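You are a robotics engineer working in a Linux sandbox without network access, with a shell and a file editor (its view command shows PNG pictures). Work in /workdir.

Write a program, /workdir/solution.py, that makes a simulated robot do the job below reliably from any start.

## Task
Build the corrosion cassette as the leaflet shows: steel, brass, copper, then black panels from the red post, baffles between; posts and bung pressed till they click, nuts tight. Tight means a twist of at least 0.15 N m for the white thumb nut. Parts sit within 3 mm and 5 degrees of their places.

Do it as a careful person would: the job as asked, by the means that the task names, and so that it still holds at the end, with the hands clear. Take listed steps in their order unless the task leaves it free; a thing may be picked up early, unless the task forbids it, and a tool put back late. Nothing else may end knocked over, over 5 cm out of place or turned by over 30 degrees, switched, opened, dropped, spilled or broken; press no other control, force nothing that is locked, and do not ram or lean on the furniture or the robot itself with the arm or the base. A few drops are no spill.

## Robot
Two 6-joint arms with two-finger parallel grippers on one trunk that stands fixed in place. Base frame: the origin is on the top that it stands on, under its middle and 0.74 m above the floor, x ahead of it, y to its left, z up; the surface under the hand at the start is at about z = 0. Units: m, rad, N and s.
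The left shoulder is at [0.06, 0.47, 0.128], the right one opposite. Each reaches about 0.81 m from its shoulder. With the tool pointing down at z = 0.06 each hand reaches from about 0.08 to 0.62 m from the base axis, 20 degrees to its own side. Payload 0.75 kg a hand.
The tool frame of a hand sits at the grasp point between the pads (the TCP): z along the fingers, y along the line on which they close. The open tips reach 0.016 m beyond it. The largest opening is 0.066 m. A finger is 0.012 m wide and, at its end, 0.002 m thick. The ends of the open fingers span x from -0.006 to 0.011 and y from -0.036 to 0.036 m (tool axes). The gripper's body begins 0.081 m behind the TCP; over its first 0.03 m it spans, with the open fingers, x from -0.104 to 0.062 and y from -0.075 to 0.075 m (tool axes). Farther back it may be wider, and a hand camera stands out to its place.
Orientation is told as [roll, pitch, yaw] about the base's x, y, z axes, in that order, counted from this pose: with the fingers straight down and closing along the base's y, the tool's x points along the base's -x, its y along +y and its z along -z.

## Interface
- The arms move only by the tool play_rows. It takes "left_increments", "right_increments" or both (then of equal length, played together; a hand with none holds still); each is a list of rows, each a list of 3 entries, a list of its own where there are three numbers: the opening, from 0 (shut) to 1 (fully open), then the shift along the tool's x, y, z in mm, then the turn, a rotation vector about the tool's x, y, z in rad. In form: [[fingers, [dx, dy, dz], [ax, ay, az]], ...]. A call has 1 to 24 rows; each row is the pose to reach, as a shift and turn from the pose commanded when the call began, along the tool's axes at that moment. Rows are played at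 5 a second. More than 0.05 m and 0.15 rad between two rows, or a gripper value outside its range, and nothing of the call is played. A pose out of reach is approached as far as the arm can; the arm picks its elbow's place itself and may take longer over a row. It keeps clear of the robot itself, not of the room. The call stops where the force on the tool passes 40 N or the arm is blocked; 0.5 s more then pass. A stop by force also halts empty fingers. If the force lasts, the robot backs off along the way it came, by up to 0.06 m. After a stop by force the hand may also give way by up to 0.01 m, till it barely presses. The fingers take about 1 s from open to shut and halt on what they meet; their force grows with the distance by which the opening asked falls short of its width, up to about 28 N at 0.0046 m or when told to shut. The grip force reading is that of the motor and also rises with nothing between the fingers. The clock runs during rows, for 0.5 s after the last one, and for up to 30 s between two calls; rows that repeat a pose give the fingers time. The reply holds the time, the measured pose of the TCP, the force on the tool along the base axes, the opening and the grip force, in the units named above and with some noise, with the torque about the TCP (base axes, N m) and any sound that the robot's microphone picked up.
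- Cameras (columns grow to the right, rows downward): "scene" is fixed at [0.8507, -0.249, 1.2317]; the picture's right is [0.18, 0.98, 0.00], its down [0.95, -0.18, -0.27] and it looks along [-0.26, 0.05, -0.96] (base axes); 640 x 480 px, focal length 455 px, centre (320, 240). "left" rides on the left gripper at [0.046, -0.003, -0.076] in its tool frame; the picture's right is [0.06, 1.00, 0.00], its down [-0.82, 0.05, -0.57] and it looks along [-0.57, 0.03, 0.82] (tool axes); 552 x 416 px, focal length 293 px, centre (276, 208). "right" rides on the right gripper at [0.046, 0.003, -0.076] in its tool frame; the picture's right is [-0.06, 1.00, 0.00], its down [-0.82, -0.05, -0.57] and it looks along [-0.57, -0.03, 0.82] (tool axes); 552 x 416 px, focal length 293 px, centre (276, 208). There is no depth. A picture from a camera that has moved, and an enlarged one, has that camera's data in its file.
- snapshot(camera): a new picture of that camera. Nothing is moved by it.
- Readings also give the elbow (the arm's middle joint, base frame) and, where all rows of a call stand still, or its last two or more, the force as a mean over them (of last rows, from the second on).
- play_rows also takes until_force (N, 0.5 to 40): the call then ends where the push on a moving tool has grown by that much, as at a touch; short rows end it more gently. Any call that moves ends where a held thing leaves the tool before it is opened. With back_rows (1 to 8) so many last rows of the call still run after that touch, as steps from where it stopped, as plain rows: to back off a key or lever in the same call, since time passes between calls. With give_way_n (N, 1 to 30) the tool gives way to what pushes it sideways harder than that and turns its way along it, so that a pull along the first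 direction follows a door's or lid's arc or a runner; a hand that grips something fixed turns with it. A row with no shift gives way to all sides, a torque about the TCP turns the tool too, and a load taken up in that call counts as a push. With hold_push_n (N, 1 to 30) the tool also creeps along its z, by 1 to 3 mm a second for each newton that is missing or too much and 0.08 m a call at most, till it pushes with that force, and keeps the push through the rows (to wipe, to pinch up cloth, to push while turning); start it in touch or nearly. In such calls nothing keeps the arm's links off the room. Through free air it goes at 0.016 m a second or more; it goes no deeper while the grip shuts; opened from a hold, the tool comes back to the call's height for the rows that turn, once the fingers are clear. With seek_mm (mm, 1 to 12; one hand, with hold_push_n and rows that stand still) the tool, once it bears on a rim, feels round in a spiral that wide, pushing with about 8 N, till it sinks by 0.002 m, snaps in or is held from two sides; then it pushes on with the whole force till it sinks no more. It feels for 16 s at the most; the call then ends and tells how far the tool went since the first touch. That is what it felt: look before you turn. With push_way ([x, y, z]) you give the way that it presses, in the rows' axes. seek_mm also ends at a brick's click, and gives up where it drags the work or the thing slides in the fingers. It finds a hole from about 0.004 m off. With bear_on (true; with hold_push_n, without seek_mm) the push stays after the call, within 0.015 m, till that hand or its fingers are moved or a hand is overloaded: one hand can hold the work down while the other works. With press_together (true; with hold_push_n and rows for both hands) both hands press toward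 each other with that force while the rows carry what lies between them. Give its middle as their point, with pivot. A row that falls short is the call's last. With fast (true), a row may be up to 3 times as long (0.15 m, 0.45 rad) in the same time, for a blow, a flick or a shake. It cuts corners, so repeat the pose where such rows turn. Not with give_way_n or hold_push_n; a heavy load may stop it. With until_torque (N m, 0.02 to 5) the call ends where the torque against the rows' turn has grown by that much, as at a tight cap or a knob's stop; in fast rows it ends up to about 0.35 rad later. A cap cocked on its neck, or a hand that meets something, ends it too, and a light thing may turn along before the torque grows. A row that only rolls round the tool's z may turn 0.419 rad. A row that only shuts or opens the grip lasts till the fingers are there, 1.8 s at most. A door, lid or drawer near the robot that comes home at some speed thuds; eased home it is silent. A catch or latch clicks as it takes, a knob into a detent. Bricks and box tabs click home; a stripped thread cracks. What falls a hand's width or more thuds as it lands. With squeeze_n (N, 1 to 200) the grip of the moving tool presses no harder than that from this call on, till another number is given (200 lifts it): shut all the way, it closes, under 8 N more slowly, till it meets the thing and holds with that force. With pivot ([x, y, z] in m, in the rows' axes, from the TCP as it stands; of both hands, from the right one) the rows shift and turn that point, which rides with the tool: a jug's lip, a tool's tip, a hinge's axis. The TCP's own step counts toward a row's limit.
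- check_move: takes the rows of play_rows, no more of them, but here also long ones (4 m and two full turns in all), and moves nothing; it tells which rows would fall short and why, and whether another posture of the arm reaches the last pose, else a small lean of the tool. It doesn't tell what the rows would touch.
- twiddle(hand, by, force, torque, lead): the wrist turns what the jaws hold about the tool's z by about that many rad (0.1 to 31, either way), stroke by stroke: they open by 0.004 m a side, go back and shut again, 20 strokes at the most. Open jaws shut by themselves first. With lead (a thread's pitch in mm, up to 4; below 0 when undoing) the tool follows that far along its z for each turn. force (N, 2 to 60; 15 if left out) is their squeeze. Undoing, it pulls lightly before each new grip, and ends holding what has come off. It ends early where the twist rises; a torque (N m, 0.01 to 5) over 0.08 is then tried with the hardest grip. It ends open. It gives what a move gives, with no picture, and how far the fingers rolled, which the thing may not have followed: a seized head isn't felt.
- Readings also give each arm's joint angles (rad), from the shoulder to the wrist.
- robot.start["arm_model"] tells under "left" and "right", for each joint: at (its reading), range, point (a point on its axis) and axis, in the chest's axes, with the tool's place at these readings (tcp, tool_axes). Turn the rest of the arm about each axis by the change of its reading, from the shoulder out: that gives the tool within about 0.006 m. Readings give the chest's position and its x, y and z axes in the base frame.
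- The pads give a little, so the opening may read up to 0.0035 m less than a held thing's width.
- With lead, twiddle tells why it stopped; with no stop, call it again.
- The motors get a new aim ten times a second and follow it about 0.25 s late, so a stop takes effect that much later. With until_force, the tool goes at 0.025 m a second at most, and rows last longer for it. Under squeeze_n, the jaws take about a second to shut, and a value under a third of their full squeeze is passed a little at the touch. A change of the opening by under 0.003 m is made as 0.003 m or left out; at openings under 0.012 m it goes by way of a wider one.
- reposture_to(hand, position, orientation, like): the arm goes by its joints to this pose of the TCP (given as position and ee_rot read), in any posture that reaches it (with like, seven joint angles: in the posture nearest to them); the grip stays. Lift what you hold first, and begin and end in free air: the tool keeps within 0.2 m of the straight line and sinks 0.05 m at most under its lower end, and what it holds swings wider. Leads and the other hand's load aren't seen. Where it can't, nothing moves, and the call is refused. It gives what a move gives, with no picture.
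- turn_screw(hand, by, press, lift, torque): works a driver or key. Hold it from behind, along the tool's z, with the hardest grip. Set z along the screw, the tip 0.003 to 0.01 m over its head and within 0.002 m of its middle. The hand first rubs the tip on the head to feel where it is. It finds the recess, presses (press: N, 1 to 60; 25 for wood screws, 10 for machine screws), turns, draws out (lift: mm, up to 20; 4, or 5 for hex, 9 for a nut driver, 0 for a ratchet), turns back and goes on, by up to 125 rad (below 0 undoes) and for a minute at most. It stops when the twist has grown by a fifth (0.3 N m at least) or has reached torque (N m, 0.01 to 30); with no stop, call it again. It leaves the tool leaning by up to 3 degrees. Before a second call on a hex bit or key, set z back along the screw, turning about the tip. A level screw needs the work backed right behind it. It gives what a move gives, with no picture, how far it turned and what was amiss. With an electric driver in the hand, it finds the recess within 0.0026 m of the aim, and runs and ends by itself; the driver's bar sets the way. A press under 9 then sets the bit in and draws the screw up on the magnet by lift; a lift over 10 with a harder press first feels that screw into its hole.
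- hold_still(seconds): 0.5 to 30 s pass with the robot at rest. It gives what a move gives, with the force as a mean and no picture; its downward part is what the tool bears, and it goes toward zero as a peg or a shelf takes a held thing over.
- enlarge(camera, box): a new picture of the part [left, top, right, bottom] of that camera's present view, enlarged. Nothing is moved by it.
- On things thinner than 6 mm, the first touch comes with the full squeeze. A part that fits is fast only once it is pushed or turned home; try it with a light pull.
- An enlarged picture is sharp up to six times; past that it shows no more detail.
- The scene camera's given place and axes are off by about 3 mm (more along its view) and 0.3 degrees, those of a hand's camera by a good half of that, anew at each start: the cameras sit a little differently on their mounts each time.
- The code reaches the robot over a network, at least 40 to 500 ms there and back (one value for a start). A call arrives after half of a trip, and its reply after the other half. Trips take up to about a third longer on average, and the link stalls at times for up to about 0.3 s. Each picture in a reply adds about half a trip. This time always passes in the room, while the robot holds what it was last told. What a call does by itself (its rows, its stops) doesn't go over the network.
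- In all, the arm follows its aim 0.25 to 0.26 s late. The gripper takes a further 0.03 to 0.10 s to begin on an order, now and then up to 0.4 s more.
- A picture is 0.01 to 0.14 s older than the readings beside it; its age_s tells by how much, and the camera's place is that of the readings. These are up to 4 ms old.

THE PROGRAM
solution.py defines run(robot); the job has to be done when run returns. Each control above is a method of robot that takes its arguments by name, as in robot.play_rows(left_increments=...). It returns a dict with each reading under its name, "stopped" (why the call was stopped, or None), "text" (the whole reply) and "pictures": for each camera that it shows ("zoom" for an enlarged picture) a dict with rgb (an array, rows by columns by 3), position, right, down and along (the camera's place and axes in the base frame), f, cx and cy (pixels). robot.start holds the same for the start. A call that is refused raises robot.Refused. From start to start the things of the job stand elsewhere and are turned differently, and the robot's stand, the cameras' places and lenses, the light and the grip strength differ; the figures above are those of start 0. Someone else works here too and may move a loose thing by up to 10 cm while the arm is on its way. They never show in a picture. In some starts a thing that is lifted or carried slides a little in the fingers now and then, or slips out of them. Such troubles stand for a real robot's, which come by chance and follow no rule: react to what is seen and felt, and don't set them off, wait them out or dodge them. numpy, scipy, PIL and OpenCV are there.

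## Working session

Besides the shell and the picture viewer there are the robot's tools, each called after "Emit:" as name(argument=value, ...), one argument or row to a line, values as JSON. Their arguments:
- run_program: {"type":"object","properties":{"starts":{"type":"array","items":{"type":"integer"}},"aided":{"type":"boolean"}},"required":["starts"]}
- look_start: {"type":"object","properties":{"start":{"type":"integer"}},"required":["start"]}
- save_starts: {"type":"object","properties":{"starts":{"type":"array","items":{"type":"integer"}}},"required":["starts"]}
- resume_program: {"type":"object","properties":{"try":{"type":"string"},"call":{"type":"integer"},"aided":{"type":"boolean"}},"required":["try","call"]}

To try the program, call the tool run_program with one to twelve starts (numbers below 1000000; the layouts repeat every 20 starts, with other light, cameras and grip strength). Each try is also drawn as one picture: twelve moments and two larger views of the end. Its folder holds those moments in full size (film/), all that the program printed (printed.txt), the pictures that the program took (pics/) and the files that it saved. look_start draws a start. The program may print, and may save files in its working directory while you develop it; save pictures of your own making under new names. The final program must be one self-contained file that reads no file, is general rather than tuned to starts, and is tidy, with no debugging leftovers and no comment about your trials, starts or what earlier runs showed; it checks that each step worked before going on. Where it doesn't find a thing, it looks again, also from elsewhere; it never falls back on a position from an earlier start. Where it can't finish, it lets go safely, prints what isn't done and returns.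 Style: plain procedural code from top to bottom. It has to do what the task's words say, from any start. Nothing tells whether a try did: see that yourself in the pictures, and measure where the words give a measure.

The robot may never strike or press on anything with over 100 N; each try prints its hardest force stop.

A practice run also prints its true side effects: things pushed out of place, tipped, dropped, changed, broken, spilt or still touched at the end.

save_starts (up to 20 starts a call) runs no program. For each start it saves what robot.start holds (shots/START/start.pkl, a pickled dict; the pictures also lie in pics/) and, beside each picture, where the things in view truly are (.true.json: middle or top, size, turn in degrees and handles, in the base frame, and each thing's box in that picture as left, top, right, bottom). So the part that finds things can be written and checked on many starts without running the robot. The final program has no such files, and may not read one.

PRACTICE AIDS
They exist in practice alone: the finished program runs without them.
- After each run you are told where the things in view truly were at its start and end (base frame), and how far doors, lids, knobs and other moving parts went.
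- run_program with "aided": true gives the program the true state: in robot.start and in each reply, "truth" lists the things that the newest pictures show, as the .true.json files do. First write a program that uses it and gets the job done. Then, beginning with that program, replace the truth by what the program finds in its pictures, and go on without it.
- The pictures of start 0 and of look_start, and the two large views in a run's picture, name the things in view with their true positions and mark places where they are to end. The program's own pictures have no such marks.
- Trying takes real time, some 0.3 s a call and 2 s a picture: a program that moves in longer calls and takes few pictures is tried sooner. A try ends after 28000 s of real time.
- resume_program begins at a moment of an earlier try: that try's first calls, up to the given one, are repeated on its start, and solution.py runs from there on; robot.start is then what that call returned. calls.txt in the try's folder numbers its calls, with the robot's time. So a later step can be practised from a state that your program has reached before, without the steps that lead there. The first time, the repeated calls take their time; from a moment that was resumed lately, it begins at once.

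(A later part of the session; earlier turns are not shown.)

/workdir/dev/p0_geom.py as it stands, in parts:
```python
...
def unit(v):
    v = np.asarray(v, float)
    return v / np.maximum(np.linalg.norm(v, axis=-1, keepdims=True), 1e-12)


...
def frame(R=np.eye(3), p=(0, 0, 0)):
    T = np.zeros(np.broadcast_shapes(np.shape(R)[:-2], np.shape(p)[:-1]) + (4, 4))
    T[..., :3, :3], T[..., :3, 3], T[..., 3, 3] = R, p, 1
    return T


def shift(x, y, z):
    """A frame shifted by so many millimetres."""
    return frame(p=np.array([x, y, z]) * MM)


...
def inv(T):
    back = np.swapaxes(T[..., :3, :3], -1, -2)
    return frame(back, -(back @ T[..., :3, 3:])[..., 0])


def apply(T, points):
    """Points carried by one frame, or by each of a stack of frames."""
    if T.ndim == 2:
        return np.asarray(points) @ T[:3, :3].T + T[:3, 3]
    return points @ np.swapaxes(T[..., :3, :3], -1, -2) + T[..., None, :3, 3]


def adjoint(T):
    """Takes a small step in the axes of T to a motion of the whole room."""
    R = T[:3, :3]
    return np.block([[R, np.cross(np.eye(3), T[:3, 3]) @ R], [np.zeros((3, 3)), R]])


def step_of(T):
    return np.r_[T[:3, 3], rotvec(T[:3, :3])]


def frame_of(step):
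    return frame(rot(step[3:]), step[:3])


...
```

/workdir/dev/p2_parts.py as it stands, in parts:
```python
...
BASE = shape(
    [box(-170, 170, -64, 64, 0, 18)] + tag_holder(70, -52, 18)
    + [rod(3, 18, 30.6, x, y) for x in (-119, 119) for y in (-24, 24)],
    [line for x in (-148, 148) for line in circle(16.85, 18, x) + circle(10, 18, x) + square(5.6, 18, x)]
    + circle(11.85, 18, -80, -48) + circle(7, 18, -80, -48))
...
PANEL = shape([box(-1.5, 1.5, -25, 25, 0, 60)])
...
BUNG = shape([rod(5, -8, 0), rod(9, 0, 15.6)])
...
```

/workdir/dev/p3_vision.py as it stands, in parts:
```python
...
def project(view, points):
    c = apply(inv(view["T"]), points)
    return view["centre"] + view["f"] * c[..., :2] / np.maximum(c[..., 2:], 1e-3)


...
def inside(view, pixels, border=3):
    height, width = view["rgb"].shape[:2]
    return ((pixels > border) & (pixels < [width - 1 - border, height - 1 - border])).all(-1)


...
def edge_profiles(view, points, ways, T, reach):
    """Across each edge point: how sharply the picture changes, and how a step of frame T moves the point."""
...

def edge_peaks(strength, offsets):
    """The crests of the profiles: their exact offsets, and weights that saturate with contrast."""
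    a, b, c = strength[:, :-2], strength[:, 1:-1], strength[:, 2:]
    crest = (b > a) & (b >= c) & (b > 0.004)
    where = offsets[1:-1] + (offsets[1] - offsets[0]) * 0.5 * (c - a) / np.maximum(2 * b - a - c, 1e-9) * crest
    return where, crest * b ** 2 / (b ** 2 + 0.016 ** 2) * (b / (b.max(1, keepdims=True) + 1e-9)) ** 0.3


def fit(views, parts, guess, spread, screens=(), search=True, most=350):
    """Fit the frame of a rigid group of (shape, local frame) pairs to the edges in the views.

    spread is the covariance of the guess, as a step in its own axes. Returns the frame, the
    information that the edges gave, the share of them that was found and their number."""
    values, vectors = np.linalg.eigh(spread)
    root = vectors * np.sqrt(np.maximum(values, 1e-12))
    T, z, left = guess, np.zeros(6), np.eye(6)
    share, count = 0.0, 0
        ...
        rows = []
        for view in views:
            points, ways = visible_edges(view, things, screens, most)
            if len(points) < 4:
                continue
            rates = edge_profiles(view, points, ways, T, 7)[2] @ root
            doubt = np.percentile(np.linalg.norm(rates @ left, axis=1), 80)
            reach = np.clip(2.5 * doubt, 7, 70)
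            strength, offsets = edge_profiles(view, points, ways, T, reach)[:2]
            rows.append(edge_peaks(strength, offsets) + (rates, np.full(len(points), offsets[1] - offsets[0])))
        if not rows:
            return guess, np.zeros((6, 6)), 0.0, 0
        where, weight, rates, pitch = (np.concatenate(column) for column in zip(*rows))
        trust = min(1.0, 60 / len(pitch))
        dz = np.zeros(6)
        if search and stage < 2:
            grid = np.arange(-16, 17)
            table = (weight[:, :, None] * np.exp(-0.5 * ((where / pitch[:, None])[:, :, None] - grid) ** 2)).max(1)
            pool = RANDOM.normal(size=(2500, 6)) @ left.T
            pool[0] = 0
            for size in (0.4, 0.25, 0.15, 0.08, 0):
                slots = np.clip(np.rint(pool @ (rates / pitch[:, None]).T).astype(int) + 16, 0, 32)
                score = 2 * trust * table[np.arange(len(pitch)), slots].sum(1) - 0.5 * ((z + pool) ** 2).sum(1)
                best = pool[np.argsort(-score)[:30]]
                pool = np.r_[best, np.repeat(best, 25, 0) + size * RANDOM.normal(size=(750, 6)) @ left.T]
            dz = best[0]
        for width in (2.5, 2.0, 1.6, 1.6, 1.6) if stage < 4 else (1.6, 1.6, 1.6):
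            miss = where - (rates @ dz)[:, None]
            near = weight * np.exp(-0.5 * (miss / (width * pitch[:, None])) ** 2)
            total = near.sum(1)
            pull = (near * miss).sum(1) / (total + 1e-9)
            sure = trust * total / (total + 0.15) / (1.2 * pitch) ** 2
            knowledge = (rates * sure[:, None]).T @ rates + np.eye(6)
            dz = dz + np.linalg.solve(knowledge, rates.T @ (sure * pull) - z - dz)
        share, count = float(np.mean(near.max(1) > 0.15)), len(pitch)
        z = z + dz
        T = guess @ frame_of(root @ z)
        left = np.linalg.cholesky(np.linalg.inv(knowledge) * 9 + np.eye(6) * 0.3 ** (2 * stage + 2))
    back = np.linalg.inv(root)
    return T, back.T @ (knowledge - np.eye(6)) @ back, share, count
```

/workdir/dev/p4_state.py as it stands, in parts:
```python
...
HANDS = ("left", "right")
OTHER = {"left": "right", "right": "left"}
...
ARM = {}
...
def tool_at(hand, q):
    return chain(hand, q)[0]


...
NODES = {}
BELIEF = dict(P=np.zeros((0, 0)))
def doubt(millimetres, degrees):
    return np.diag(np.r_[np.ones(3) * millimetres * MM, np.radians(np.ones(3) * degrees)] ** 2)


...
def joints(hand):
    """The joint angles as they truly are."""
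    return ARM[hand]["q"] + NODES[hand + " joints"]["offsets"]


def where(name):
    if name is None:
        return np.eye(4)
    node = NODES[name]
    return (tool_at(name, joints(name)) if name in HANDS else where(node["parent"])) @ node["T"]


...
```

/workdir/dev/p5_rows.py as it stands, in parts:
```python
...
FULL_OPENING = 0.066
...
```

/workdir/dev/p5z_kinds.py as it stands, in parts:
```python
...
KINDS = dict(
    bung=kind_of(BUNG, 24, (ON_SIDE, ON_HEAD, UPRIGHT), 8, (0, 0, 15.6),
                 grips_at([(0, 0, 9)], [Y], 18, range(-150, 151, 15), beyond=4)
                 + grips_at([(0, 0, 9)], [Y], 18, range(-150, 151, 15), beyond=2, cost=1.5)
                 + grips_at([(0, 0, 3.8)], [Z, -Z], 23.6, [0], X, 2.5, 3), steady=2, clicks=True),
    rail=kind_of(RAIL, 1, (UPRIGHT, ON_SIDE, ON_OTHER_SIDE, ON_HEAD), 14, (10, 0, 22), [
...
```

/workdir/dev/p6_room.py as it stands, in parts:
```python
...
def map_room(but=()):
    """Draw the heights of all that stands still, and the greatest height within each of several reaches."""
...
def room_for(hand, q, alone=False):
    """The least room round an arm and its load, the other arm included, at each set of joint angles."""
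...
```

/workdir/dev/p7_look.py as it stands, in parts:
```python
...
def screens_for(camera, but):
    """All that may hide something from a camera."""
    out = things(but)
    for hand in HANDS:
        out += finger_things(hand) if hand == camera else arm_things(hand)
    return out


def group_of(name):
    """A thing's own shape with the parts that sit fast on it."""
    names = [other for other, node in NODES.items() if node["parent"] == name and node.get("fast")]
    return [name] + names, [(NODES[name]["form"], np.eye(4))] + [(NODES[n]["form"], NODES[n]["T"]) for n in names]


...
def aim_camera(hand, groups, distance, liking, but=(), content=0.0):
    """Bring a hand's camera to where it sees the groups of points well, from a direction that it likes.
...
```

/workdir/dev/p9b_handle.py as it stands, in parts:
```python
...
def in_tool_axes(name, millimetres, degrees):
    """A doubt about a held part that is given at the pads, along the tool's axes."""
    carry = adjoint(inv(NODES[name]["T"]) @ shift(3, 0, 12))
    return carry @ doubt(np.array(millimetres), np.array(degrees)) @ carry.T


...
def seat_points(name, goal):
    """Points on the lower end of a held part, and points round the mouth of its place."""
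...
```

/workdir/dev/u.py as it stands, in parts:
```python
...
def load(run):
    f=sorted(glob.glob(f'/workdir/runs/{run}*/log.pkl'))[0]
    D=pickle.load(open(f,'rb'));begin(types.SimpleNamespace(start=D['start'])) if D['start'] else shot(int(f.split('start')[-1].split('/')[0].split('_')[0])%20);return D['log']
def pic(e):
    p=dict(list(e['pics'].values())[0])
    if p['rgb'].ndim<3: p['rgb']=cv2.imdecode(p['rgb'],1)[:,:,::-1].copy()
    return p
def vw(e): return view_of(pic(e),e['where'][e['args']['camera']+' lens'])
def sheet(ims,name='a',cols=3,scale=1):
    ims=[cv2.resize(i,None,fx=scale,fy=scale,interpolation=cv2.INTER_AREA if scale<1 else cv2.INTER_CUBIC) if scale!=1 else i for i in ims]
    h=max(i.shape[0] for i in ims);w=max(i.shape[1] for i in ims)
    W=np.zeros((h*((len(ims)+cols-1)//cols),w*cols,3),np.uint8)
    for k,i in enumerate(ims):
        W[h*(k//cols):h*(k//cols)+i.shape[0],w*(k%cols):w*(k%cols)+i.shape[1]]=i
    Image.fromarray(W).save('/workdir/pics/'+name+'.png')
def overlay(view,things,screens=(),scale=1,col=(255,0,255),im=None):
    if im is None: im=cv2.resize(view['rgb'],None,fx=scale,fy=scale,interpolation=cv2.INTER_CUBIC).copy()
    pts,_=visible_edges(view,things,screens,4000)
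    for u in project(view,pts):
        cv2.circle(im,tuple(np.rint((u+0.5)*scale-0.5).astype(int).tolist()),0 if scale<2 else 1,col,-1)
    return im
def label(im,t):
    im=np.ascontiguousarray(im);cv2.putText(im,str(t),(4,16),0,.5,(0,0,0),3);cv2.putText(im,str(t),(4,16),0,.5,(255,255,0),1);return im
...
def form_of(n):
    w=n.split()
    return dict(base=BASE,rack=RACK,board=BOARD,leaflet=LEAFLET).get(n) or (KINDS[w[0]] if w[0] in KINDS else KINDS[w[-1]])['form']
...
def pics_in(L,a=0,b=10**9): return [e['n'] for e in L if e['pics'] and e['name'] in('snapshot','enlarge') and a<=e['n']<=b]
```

View /workdir/pics/a.png

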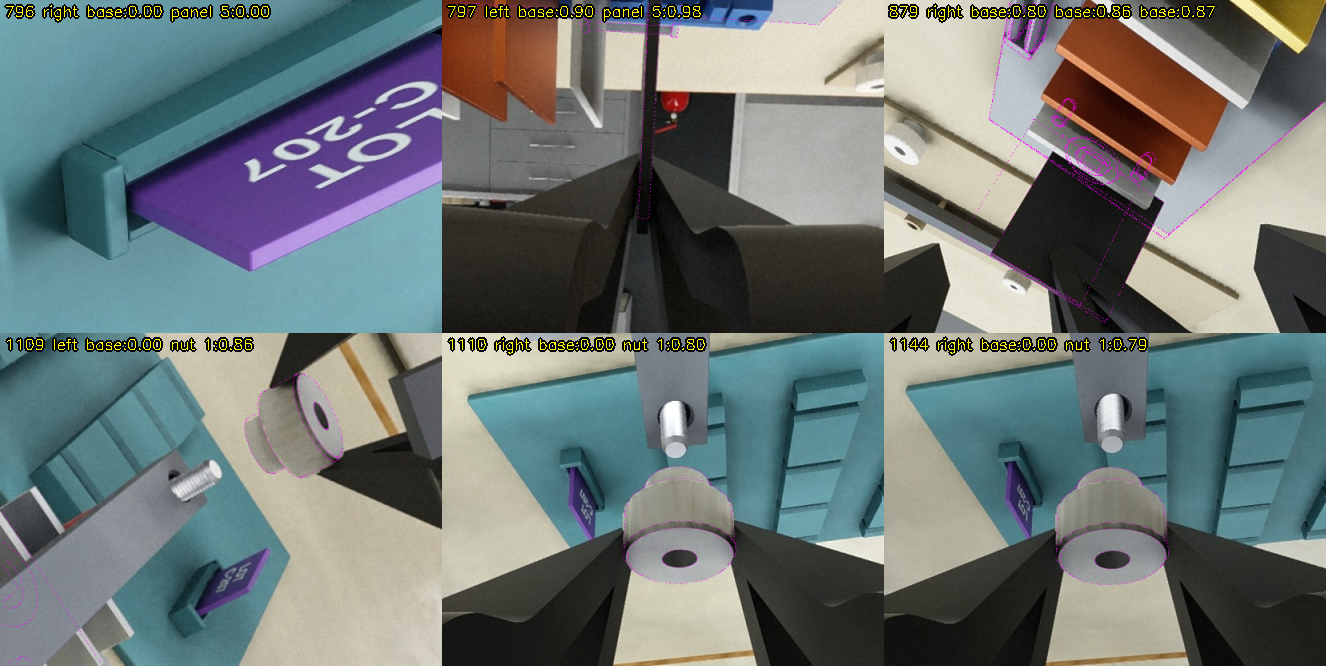

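```bash
cd /workdir/dev; cat >> u.py <<'E'
def at_call(run,state,L=None,k=None):
    """belief of a saved state, with the frames and arms as they were at call k"""
    S=pickle.load(open(sorted(glob.glob(f'/workdir/runs/{run}*/{state}*.pkl'))[0],'rb'))
    NODES.clear();NODES.update(S['nodes']);BELIEF['P']=S['P'];ARM.update(S['arm'])
    for n,v in NODES.items():
        if n in('base','rack','board','leaflet'): v['form']=form_of(n)
        elif 'colour' in v: w=n.split();v['kind']=KINDS[w[0]] if w[0] in KINDS else KINDS[w[-1]];v['form']=v['kind']['form']
    if k:
        e=L[k]
        for h in HANDS: ARM[h].update(e['arm'][h]);NODES[h+' joints']['offsets']=e['offsets'][h]
        for h in HANDS:
            if ARM[h]['holds']: NODES[ARM[h]['holds']]['parent']=h
        for n in e['where']:
            if n not in HANDS and 'lens' not in n: NODES[n]['T']=inv(where(NODES[n]['parent']))@e['where'][n]
    map_room()
E
python3 - <<'E'
exec(open('u.py').read())
L=load('021_start102');at_call('021_start102','b12_774',L,796)
print([ (L[k]['name'],list(L[k]['args'])[0]) for k in range(793,798)])
name='panel 5';goal=shift(80,0,26);hand='right'
print(np.round(where('right')[:3,3]*1e3),np.round(where('left')[:3,3]*1e3),joints('right'),room_for('right',joints('right')[None]))
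own = unit((where("left lens")[:3, 3] - where(name)[:3, 3]) * [1, 1, 0])
def travel(h,q,m): print('travel',q,np.round(tool_at(h,q)[:3,3]*1e3))
ARM['right']['opening']=FULL_OPENING
_s=sight
def sight(*a):
    r=_s(*a);S.append(round(r,2));return r
for d in(.15,.15,.22):
    S=[];print(aim_camera('right', seat_points(name, goal), d,lambda ways: 4 * np.abs(ways[:, 2] - 0.62) + 1.5 * (ways @ own) ** 2, [name], 4.0),len(S),S[:12],max(S+[0]))
L=load('021_start100');print([(f['name'],round(f['share'],2),f['count']) for f in L[1989]['fits']])
ims=[]
for k in pics_in(L,2003,2017):
    e=L[k];v=vw(e);c=project(v,apply(e['where']['base'],[[.07,-.052,.035]]))[0].astype(int)
    if inside(v,c[None],5)[0] and v['f']>900:
        im=v['rgb'][max(c[1]-60,0):c[1]+60,max(c[0]-80,0):c[0]+80];ims.append(label(cv2.resize(im,None,fx=3,fy=3,interpolation=cv2.INTER_CUBIC),k))
print(len(ims));sheet(ims,'a',3)
E
```

```text
[('enlarge', 'camera'), ('play_rows', 'right_increments'), ('play_rows', 'left_increments'), ('enlarge', 'camera'), ('enlarge', 'camera')]
[ 271. -573.  184.] [420. -77. 116.] [-0.45 -0.3   2.   -0.    1.3   0.  ] [0.05]
travel [ 0.42  0.52  1.28  0.53  1.47 -0.54] [ 405. -204.  153.]
True 3 [np.float64(0.0), np.float64(0.0), np.float64(0.04)] 0.04
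travel [ 0.41  0.57  1.27  0.72  1.19 -2.2 ] [ 458. -162.  150.]
True 3 [np.float64(0.0), np.float64(0.21), np.float64(0.0)] 0.21
travel [ 0.63  0.48  1.29  0.18  0.86 -2.56] [ 478. -134.  169.]
True 69 [np.float64(0.0), np.float64(0.0), np.float64(0.0), np.float64(0.0), np.float64(0.0), np.float64(0.04), np.float64(0.0), np.float64(0.04), np.float64(0.0), np.float64(0.04), np.float64(0.21), np.float64(0.04)] 0.88
[('base', 0.76, 350), ('base', 0.76, 350), ('base', 0.8, 350), ('tag', 0.83, 157), ('tag', 0.75, 155), ('tag', 0.72, 220)]
1
```

View /workdir/pics/a.png

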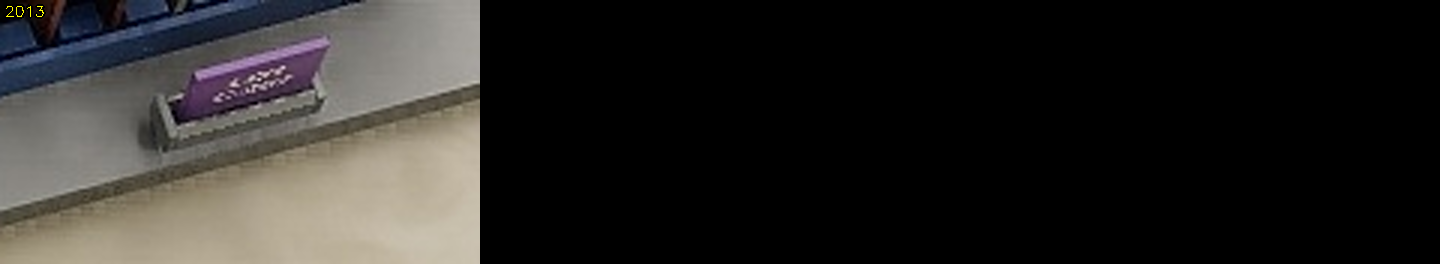

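```bash
cd /workdir/dev; python3 - <<'E'
exec(open('u.py').read())
L=load('021_start102')
W=np.diag([1e-3]*3+[1e-3/.03]*3)
for e in L[456:800]:
    for f in e['fits']:
        if f['name'].startswith('panel') and f['count']>25 and e['arm'][e['args']['camera']]['holds']==f['name'] if e['args'].get('camera') in HANDS else False:
            C=frame(p=[0,0,.03]);A=adjoint(C);I=W@A.T@f['info']@A@W;w,V=np.linalg.eigh(I)
            st=np.linalg.inv(W)@np.linalg.inv(A)@f['step']
            if e['n']<620: print(e['n'],f['count'],'sig',1/np.sqrt(w[:4].clip(1e-6)),'step along',(V.T@st)[:4],'f',round(pic(e)['f']))
E
```

```text
462 167 sig [0.29 0.11 0.05 0.04] step along [-0.1   0.28 -0.33 -0.21] f 491
469 157 sig [0.29 0.1  0.06 0.04] step along [-0.7  -0.42  0.32 -0.36] f 448
472 158 sig [0.31 0.12 0.06 0.04] step along [ 0.32  0.26 -0.1  -0.2 ] f 448
480 139 sig [1.69 0.19 0.06 0.05] step along [-0.07 -0.14 -0.19  0.24] f 448
493 275 sig [0.64 0.14 0.07 0.04] step along [ 0.31 -2.76  0.48  0.22] f 470
501 249 sig [0.33 0.1  0.06 0.04] step along [ 1.02  0.21 -0.02 -0.25] f 484
505 255 sig [0.36 0.11 0.07 0.04] step along [ 0.32  0.22 -0.17  0.06] f 465
510 195 sig [0.77 0.18 0.06 0.04] step along [ 0.71  0.43 -0.08 -0.55] f 465
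522 166 sig [0.52 0.12 0.06 0.03] step along [ 4.45 -1.2  -0.25 -0.21] f 488
529 162 sig [0.31 0.11 0.07 0.04] step along [-0.85  0.03 -0.04 -0.01] f 434
532 161 sig [0.31 0.11 0.08 0.04] step along [-0.68 -0.35 -0.61  0.35] f 445
535 163 sig [0.29 0.1  0.06 0.04] step along [-0.3   0.09 -0.2  -0.14] f 450
538 160 sig [0.3  0.1  0.07 0.04] step along [-0.66 -0.36 -0.34  0.15] f 444
544 151 sig [1.6  0.19 0.07 0.04] step along [-0.22 -0.22  0.09  0.13] f 448
555 171 sig [0.45 0.18 0.06 0.04] step along [-2.94 -0.86  0.24 -0.01] f 491
563 162 sig [0.29 0.1  0.07 0.04] step along [ 0.17 -0.04 -0.24 -0.03] f 458
566 161 sig [0.29 0.1  0.07 0.04] step along [0.11 0.22 0.36 0.1 ] f 453
576 142 sig [1.55 0.18 0.05 0.05] step along [-0.1   0.09  0.19 -0.06] f 450
587 247 sig [0.86 0.27 0.08 0.05] step along [-6.7   2.66 -0.26 -0.18] f 477
594 265 sig [0.42 0.13 0.08 0.05] step along [ 0.17  0.05  0.12 -0.9 ] f 458
597 254 sig [0.43 0.14 0.08 0.05] step along [ 0.34 -0.23  0.14 -0.53] f 434
600 262 sig [0.44 0.14 0.08 0.05] step along [ 0.33 -0.41 -0.37  0.27] f 432
605 225 sig [1.15 0.22 0.1  0.05] step along [ 0.85 -0.27 -0.17  0.73] f 435
617 125 sig [1.48 0.18 0.05 0.04] step along [-6.74  0.44 -0.68  0.03] f 497
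```

```bash
cd /workdir/dev; python3 - <<'E'
exec(open('u.py').read())
L=load('021_start102')
ims=[]
for k in (522,555,587,617):
    e=L[k];v=vw(e);v['T']=np.eye(4);f=e['fits'][-1]
    im=overlay(v,[(PANEL,f['rel']@inv(frame_of(f['step'])))],scale=2,col=(0,255,255));im=overlay(v,[(PANEL,f['rel'])],scale=2,im=im)
    c=int(project(v,apply(f['rel'],[[0,0,.05]]))[0,0]*2);ims.append(label(np.hstack([im[:,c-80:c+80],cv2.resize(v['rgb'],None,fx=2,fy=2,interpolation=cv2.INTER_CUBIC)[:,c-80:c+80]]),k));print(k,np.round(f['step'][:3]*1e3,1),np.degrees(f['step'][3:]),len(e['fits']))
sheet(ims,'a',4)
E
```

```text
522 [0.4 2.6 4.2] [ 1.53  0.04 -0.28] 1
555 [ 0.  -3.6 -1.6] [-2.67 -0.35 -0.13] 1
587 [ 0.4  0.3 -6.6] [ 4.25 -0.52 -0.25] 1
617 [0.6 8.5 3. ] [ 9.15  0.01 -0.25] 1
```

View /workdir/pics/a.png

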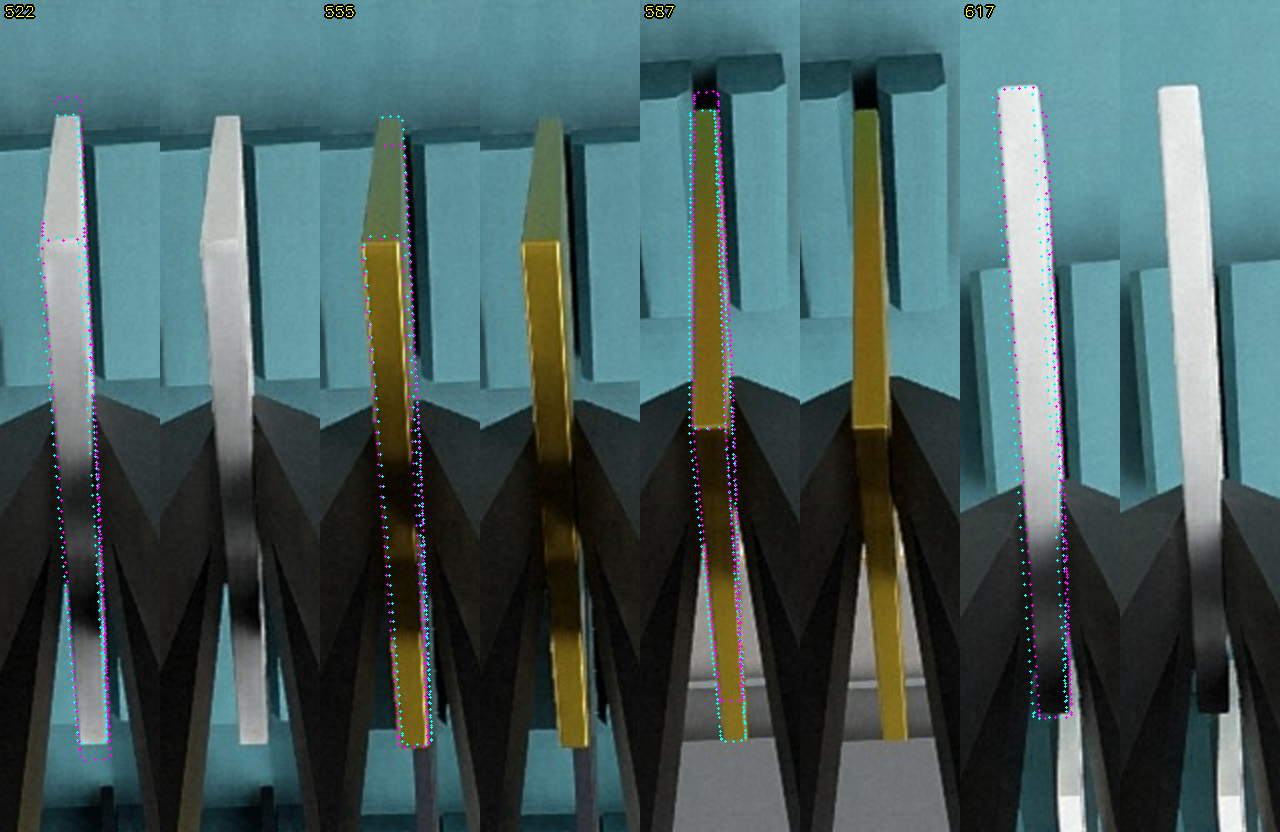

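```bash
cd /workdir/dev; cp p3_vision.py old_p3.txt; python3 - <<'E'
s=open('p3_vision.py').read()
s=s.replace('''            strength, offsets = edge_profiles(view, points, ways, T, reach)[:2]
            rows.append(edge_peaks(strength, offsets) + (rates, np.full(len(points), offsets[1] - offsets[0])))
''','''            strength, offsets, _, pixels = edge_profiles(view, points, ways, T, reach)
            rows.append(edge_peaks(strength, offsets) + (rates, np.full(len(points), offsets[1] - offsets[0]), votes(pixels, ways)))
''').replace('''        where, weight, rates, pitch = (np.concatenate(column) for column in zip(*rows))
        trust = min(1.0, 60 / len(pitch))
''','''        where, weight, rates, pitch, trust = (np.concatenate(column) for column in zip(*rows))
        boost = min(len(pitch), 60) / trust.sum()
''').replace('''score = 2 * trust * table[np.arange(len(pitch)), slots].sum(1) - 0.5''','''score = 2 * boost * table[np.arange(len(pitch)), slots] @ trust - 0.5''')
s=s.replace('''sure = trust * total''','''sure = min(boost, 1) * trust * total''')
s=s.replace('''def fit(views''','''def votes(pixels, ways):
    """Neighbours along an edge err together, so they share one vote; thus a short edge is not outvoted by a long one."""
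    cells = np.c_[pixels // 64, np.round(2 * np.abs(ways))]
    _, group, sizes = np.unique(cells, axis=0, return_inverse=True, return_counts=True)
    return 1.5 / (2 + sizes[group.ravel()])


def fit(views''')
open('p3_vision.py','w').write(s)
E
cat > t22.py <<'E'
exec(open('u.py').read())
new_fit=fit;exec(open('old_p3.txt').read().split('def edge_peaks')[1].join(['def edge_peaks','']).replace('def fit(','def old_fit('))
def refit(run,L,k,f,fn,spread):
    e=L[k];at_call(run,'b3_',L,k);v=vw(e);cam=e['args']['camera'];n=f['name']
    G=v['T']@f['rel']@inv(frame_of(f['step']))
    return fn([v],[(form_of(n),np.eye(4))],G,spread(n),screens_for(cam,[n])),G
for run in('021_start102','021_start100'):
  L=load(run);R=[]
  for e in L:
    c=e['args'].get('camera')
    if c in HANDS and e['fits'] and len(e['fits'])<=3:
        f=e['fits'][0];n=f['name']
        if (n.startswith('panel') or n=='tag') and e['arm'][c]['holds']==n and L[e['n']-3]['arm'][c]['holds']!=n and L[e['n']-3]['arm'][OTHER[c]]['holds']!=n:
            row=[]
            for fn in(old_fit,new_fit):
                (T,I,sh,cnt),G=refit(run,L,e['n'],f,fn,lambda n:2*in_tool_axes(n,[1.5,.6,1.5],[2.7,3.2,1.6])+doubt(.5,.2))
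                st=step_of(inv(G)@T);row+=[st[1]*1e3,st[2]*1e3,np.degrees(st[3]),sh]
            R.append(row);print(e['n'],n,np.array(row))
  print(np.sqrt((np.array(R)**2).mean(0)))
E
python3 t22.py
```

```text
462 panel 6 [-4.09 -1.8  -2.75  0.94  1.19  1.06  1.22  0.94]
493 panel 9 [ 3.85 -0.75  3.71  0.92  0.33  1.2   0.1   0.89]
522 panel 2 [-0.06 -0.01  0.11  0.95 -0.05  0.03  0.11  0.95]
555 panel 1 [-0.1   0.19  0.06  0.97 -0.07  0.28  0.05  0.98]
587 panel 11 [-8.44 -4.57 -3.16  0.96  0.19 -0.12  0.28  0.85]
617 panel 0 [12.64  3.35 13.01  0.81  0.71 -0.41  0.52  0.84]
654 panel 7 [-0.55 -0.74 -0.37  0.91 -0.53 -0.62 -0.37  0.91]
683 panel 8 [-5.23 -1.77 -1.38  0.99  0.19  1.33 -1.08  0.93]
716 panel 4 [ 2.02 -0.15  2.53  0.87  1.02 -0.28  1.48  0.86]
781 panel 5 [2.69 0.2  2.5  0.94 1.64 0.05 1.38 0.95]
931 panel 10 [-5.49 -0.79 -3.1   0.95 -1.84  0.5  -0.99  0.96]
1539 tag [ 0.07 -1.74 -0.44  0.98  0.09 -1.19 -0.49  0.98]
[5.26 1.9  4.33 0.93 0.89 0.75 0.84 0.92]
769 panel 6 [ 0.28 -0.58 -0.21  0.93 -0.19 -0.33 -0.65  0.92]
801 panel 9 [-0.02  0.34  0.07  0.91 -0.01  0.39  0.07  0.93]
838 panel 2 [-1.5  -0.02 -1.74  0.95 -0.89  0.09 -1.11  0.95]
876 panel 11 [-8.93 -1.83 -3.34  0.87 -2.26  0.41 -1.58  0.84]
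911 panel 1 [-5.66 -1.22 -5.6   0.94 -0.22 -0.28  0.06  0.94]
948 panel 4 [ 0.67  2.91 -1.92  0.82 -0.83 -0.18  0.06  0.87]
987 panel 7 [-6.66 -2.78 -1.23  0.93  0.04 -0.27  0.37  0.94]
1033 panel 8 [-6.53 -2.47 -1.54  0.9  -0.42 -0.34 -0.12  0.82]
1083 panel 0 [ 0.01 -0.74  0.33  0.84  0.28 -0.69  0.62  0.85]
1129 panel 5 [-1.58 -0.78 -0.92  0.92 -0.58 -0.54  0.11  0.92]
1177 panel 10 [-0.1  -0.64 -0.55  0.95  0.36 -0.48 -0.08  0.95]
1946 tag [-0.14  2.85  0.48  0.97  0.45  0.21  1.07  1.  ]
2054 tag [-1.1  -4.85  0.08  0.95 -1.39 -3.43  0.16  0.99]
[3.97 2.16 2.05 0.92 0.86 1.02 0.67 0.92]
```

```bash
cd /workdir/dev; sed -i 's/share, count = float(np.mean(near.max(1) > 0.15)), len(pitch)/share, count = float(np.average(near.max(1) > 0.15, weights=trust)), len(pitch)/' p3_vision.py; cat > t23.py <<'E'
exec(open('t22.py').read().split('for run in')[0])
import collections
S=collections.defaultdict(list)
for run in('021_start102','021_start100'):
  L=load(run);r=np.random.default_rng(0)
  for e in L:
    c=e['args'].get('camera')
    for f in e['fits'][:3] if c and e['name']!='old' else []:
        n=f['name']
        if n in HANDS or f['count']<25 or f['share']<.6 or r.random()>.3 or n not in e['known'] or (c=='scene' and pic(e)['f']<1500): continue
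        at_call(run,'b3_',L,e['n'])
        for m in NODES:
            if 'form' in NODES[m]: NODES[m]['known']=m in e['known']
        v=vw(e);G=v['T']@f['rel'];names,parts=group_of(n) if e['n']>800 or n!='base' else ([n],[(BASE,np.eye(4))])
        out=[fn([v],parts,G,doubt(2,1.5),screens_for(c,names)) for fn in(old_fit,new_fit)]
        st=step_of(inv(out[0][0])@out[1][0])
        S[n.split()[0] if 'post' not in n else 'post'].append([out[0][2],out[1][2],np.linalg.norm(st[:3])*1e3,np.degrees(np.linalg.norm(st[3:]))])
for k,v in S.items(): v=np.array(v);print(k,len(v),'median',np.median(v,0),'p10 share',np.percentile(v[:,:2],10,0),'p90 diff',np.percentile(v[:,2:],90,0))
E
time python3 t23.py
python3 - <<'E'
exec(open('u.py').read())
ims=[]
for run,ids in(('021_start109',[46,54,58,59,100,104]),('021_start100',[644,650])):
  L=load(run)
  for k in ids:
    e=L[k];f=[f for f in e['fits'] if f['name']=='bung']
    if not f: continue
    v=vw(e);v['T']=np.eye(4);G=f[-1]['rel'];T=fit([v],[(BUNG,np.eye(4))],G,doubt(1.5,3))[0];c=project(v,apply(T,[[0,0,.004]]))[0].astype(int);r=int(v['f']*0.017/T[2,3]);s=160/r
    v['rgb']=cv2.copyMakeBorder(v['rgb'],r,r,r,r,0)[c[1]:c[1]+2*r,c[0]:c[0]+2*r];v['centre']=v['centre']+r-c
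    ims.append(label(overlay(v,[(BUNG,T)],scale=s,col=(0,255,255)),f"{k} {r/17:.1f}px/mm"))
sheet(ims,'a',4)
E
```

```text
base 272 median [0.89 0.88 0.27 0.17] p10 share [0.8  0.78] p90 diff [1.23 0.95]
keeper 45 median [0.95 0.96 0.3  0.18] p10 share [0.91 0.89] p90 diff [0.76 0.45]
board 14 median [0.91 0.89 0.44 0.16] p10 share [0.84 0.77] p90 diff [2.36 2.38]
bung 77 median [0.93 0.94 0.24 0.21] p10 share [0.83 0.81] p90 diff [1.31 0.85]
rack 7 median [0.93 0.91 0.17 0.09] p10 share [0.49 0.46] p90 diff [0.35 0.22]
rail 10 median [0.93 0.91 0.09 0.17] p10 share [0.9  0.84] p90 diff [0.41 0.51]
panel 61 median [0.97 0.95 0.32 0.27] p10 share [0.87 0.89] p90 diff [2.57 1.25]
post 13 median [0.95 0.94 0.38 0.3 ] p10 share [0.82 0.82] p90 diff [3.3  2.36]
nut 42 median [0.82 0.86 0.18 0.15] p10 share [0.78 0.8 ] p90 diff [0.29 0.3 ]
tag 5 median [0.99 0.99 0.69 0.52] p10 share [0.99 0.93] p90 diff [3.28 2.09]
real	2m15.030s
user	4m6.245s
sys	0m5.331s
```

View /workdir/pics/a.png

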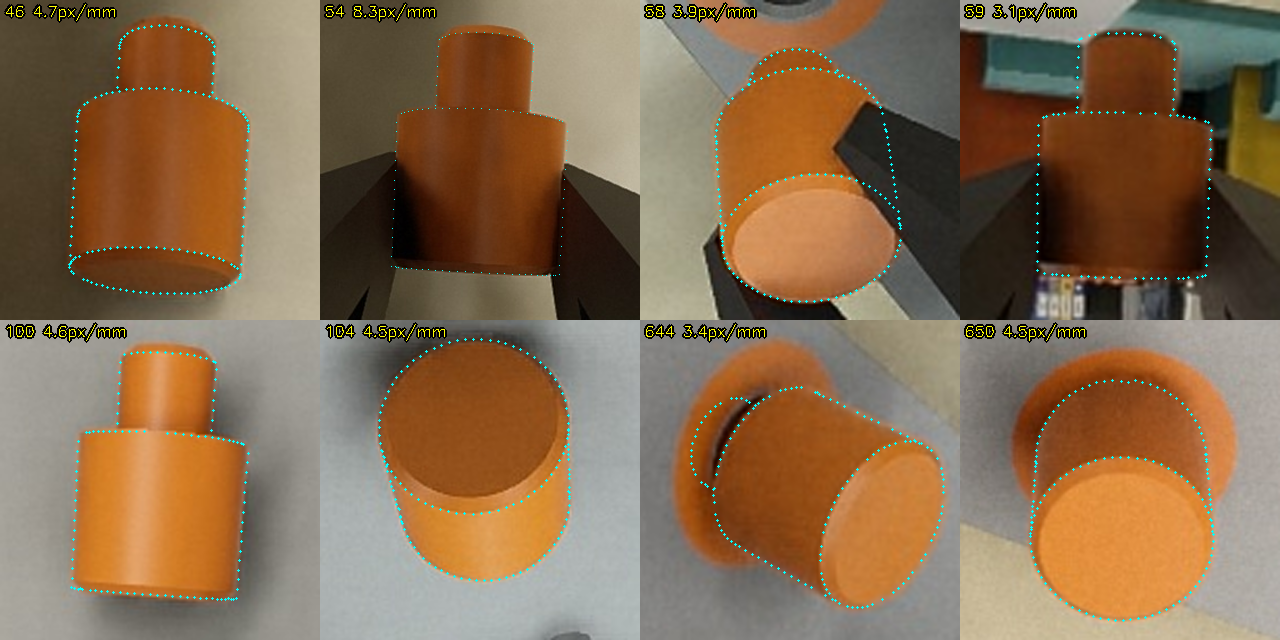

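```bash
cd /workdir; for s in 100 102; do awk '/STEP 14/{p=1} /STEP 17/{p=0} p{print}' runs/021_start$s/log.txt | grep '< \(lower\|insert\|bear\|push\|close\)\|STEP\|SOUND\|STOP' | cut -c1-100; done;  grep '< \(lower\|insert\|push\)\|STEP' runs/021_start100/log.txt | awk '/STEP 1 /{p=1} /STEP 14/{p=0} p{printf "%s | ", substr($0,index($0,$2),62)}'
```

```text
[1218] STEP 14 red post t 1717.0 real 2287
[1227] < close_in True tilt 60 bend 1.56 w 16.6 [-0.1, -0.7, 0.1]
[1238] < close_in True tilt 65 bend 1.42 w 16.6 [-0.8, 0.1, 0.0]
[1253] < lower True [-1.0, 0.7, 1.9] 2.4 tilt 32 bend 1.62
[1254] SOUND ['heard: snap']
[1255] < bear_down None 2
[1259] < insert None [0.4, -0.8, 0.8] 1.5
[1259] STEP 15 green post t 1792.4 real 2382
[1265] < close_in True tilt 15 bend 1.46 w 16.8 [-0.3, -0.3, -0.3]
[1281] < lower True [0.1, 0.5, 0.1] 1.2 tilt 15 bend 1.02
[1283] SOUND ['heard: snap']
[1284] < bear_down None 3
[1288] < insert None [-0.4, -0.2, -1.1] 0.6
[1288] STEP 16 grey keeper t 1828.6 real 2431
[1296] < close_in True tilt 45 bend 1.99 w 19.2 [-0.4, 0.2, 0.1]
[1315] < lower False [1.1, -0.1, 33.9] 0.5 tilt 45 bend 0.69
[1325] < lower True [-0.6, 0.4, 4.3] 0.6 tilt 45 bend 0.75
[1329] < insert None [-0.7, 0.3, -0.0] 0.8
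[964] STEP 14 red post t 1897.7 real 2575
[971] < close_in True tilt 59 bend 2.22 w 16.6 [-1.7, 0.2, -1.5]
[983] < close_in True tilt 23 bend 1.39 w 16.6 [-0.4, -0.3, 0.7]
[990] < insert None [-1.5, -2.0, 37.4] 1.9
[1003] < lower True [-0.6, -0.2, 0.6] 0.4 tilt 30 bend 1.98
[1006] SOUND ['heard: snap']
[1007] < bear_down None 2
[1011] < insert None [0.1, -0.0, 0.3] 0.8
[1011] STEP 15 green post t 2014.7 real 2727
[1017] < close_in True tilt 31 bend 1.50 w 16.3 [-0.0, 1.0, -0.1]
[1036] < lower True [-0.2, -0.2, 0.3] 0.1 tilt 30 bend 1.01
[1038] SOUND ['heard: snap']
[1039] < bear_down None 3
[1043] < insert None [-0.5, -0.0, -1.7] 0.5
[1043] STEP 16 grey keeper t 2077.2 real 2804
[1050] < close_in True tilt 45 bend 1.76 w 19.2 [0.4, 0.3, -0.4]
[1060] < close_in True tilt 52 bend 1.58 w 19.2 [0.6, -0.0, 0.5]
[1077] < lower True [0.5, 0.3, 2.2] 0.3 tilt 30 bend 1.53
[1081] < insert None [0.2, 0.3, 0.2] 0.7
STEP 1 blue rail t 842.9 real 1080 | < lower True [0.4, -0.3, 0.7] 0.4 tilt 45 bend 1.33 | < insert None [0.4, -0.0, 0.5] 1.0 | STEP 2 blue rail t 920.7 real 1165 | < lower True [0.1, -0.2, 0.5] 0.4 tilt 30 bend 0.80 | < insert None [0.1, -0.1, 0.2] 0.8 | STEP 3 steel panel t 979.5 real 1238 | < lower True [0.3, 0.1, -0.4] 0.3 tilt 15 bend 1.12 | < insert None [0.4, 0.2, -0.7] 0.6 | STEP 4 steel panel t 1027.3 real 1297 | < lower True [0.2, 0.8, -0.3] 0.3 tilt 15 bend 1.03 | < insert None [0.1, 0.8, -0.2] 0.1 | STEP 5 white panel t 1079.0 real 1366 | < lower True [1.0, -0.7, 0.1] 0.7 tilt 33 bend 1.12 | < insert None [0.9, -0.9, 0.0] 0.4 | STEP 6 brass panel t 1133.5 real 1438 | < insert None [2.5, 11.4, 29.9] 8.9 | < lower True [0.3, -0.8, -0.2] 1.0 tilt 36 bend 1.00 | < insert None [0.0, -0.8, -0.3] 0.3 | STEP 7 brass panel t 1186.7 real 1515 | < lower True [0.8, -0.9,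 0.7] 0.3 tilt 31 bend 0.81 | < insert None [0.2, -0.9, -0.4] 0.4 | STEP 8 white panel t 1243.1 real 1592 | < insert None [1.3, 0.8, 32.1] 4.3 | < lower True [0.6, 0.2, 0.3] 0.2 tilt 34 bend 0.69 | < insert None [0.5, 0.1, 0.0] 0.3 | STEP 9 copper panel t 1299.1 real 1681 | < lower True [1.1, -0.2, 0.7] 0.2 tilt 31 bend 0.87 | < insert None [-1.1, -0.1, -0.1] 1.4 | STEP 10 copper panel t 1372.6 real 1782 | < insert None [1.3, 8.0, 34.4] 3.1 | < lower True [1.1, 1.1, -0.6] 1.5 tilt 29 bend 0.96 | < insert None [-0.1, 1.0, -0.8] 0.6 | STEP 11 white panel t 1457.3 real 1904 | < lower True [-0.1, -0.8, 0.2] 1.2 tilt 56 bend 1.41 | < insert None [0.1, -0.8, 0.1] 0.6 | STEP 12 black panel t 1533.6 real 2018 | < lower True [0.5, 0.4, -0.5] 1.6 tilt 45 bend 1.35 | < insert None [1.2, 0.3, -0.5] 3.0 | STEP 13 black panel t 1618.8 real 2147 | < lower True [0.6, 0.1, 0.5] 0.6 tilt 45 bend 1.40 | < insert None [-0.4, 1.3, -2.0] 1.2 | 
```

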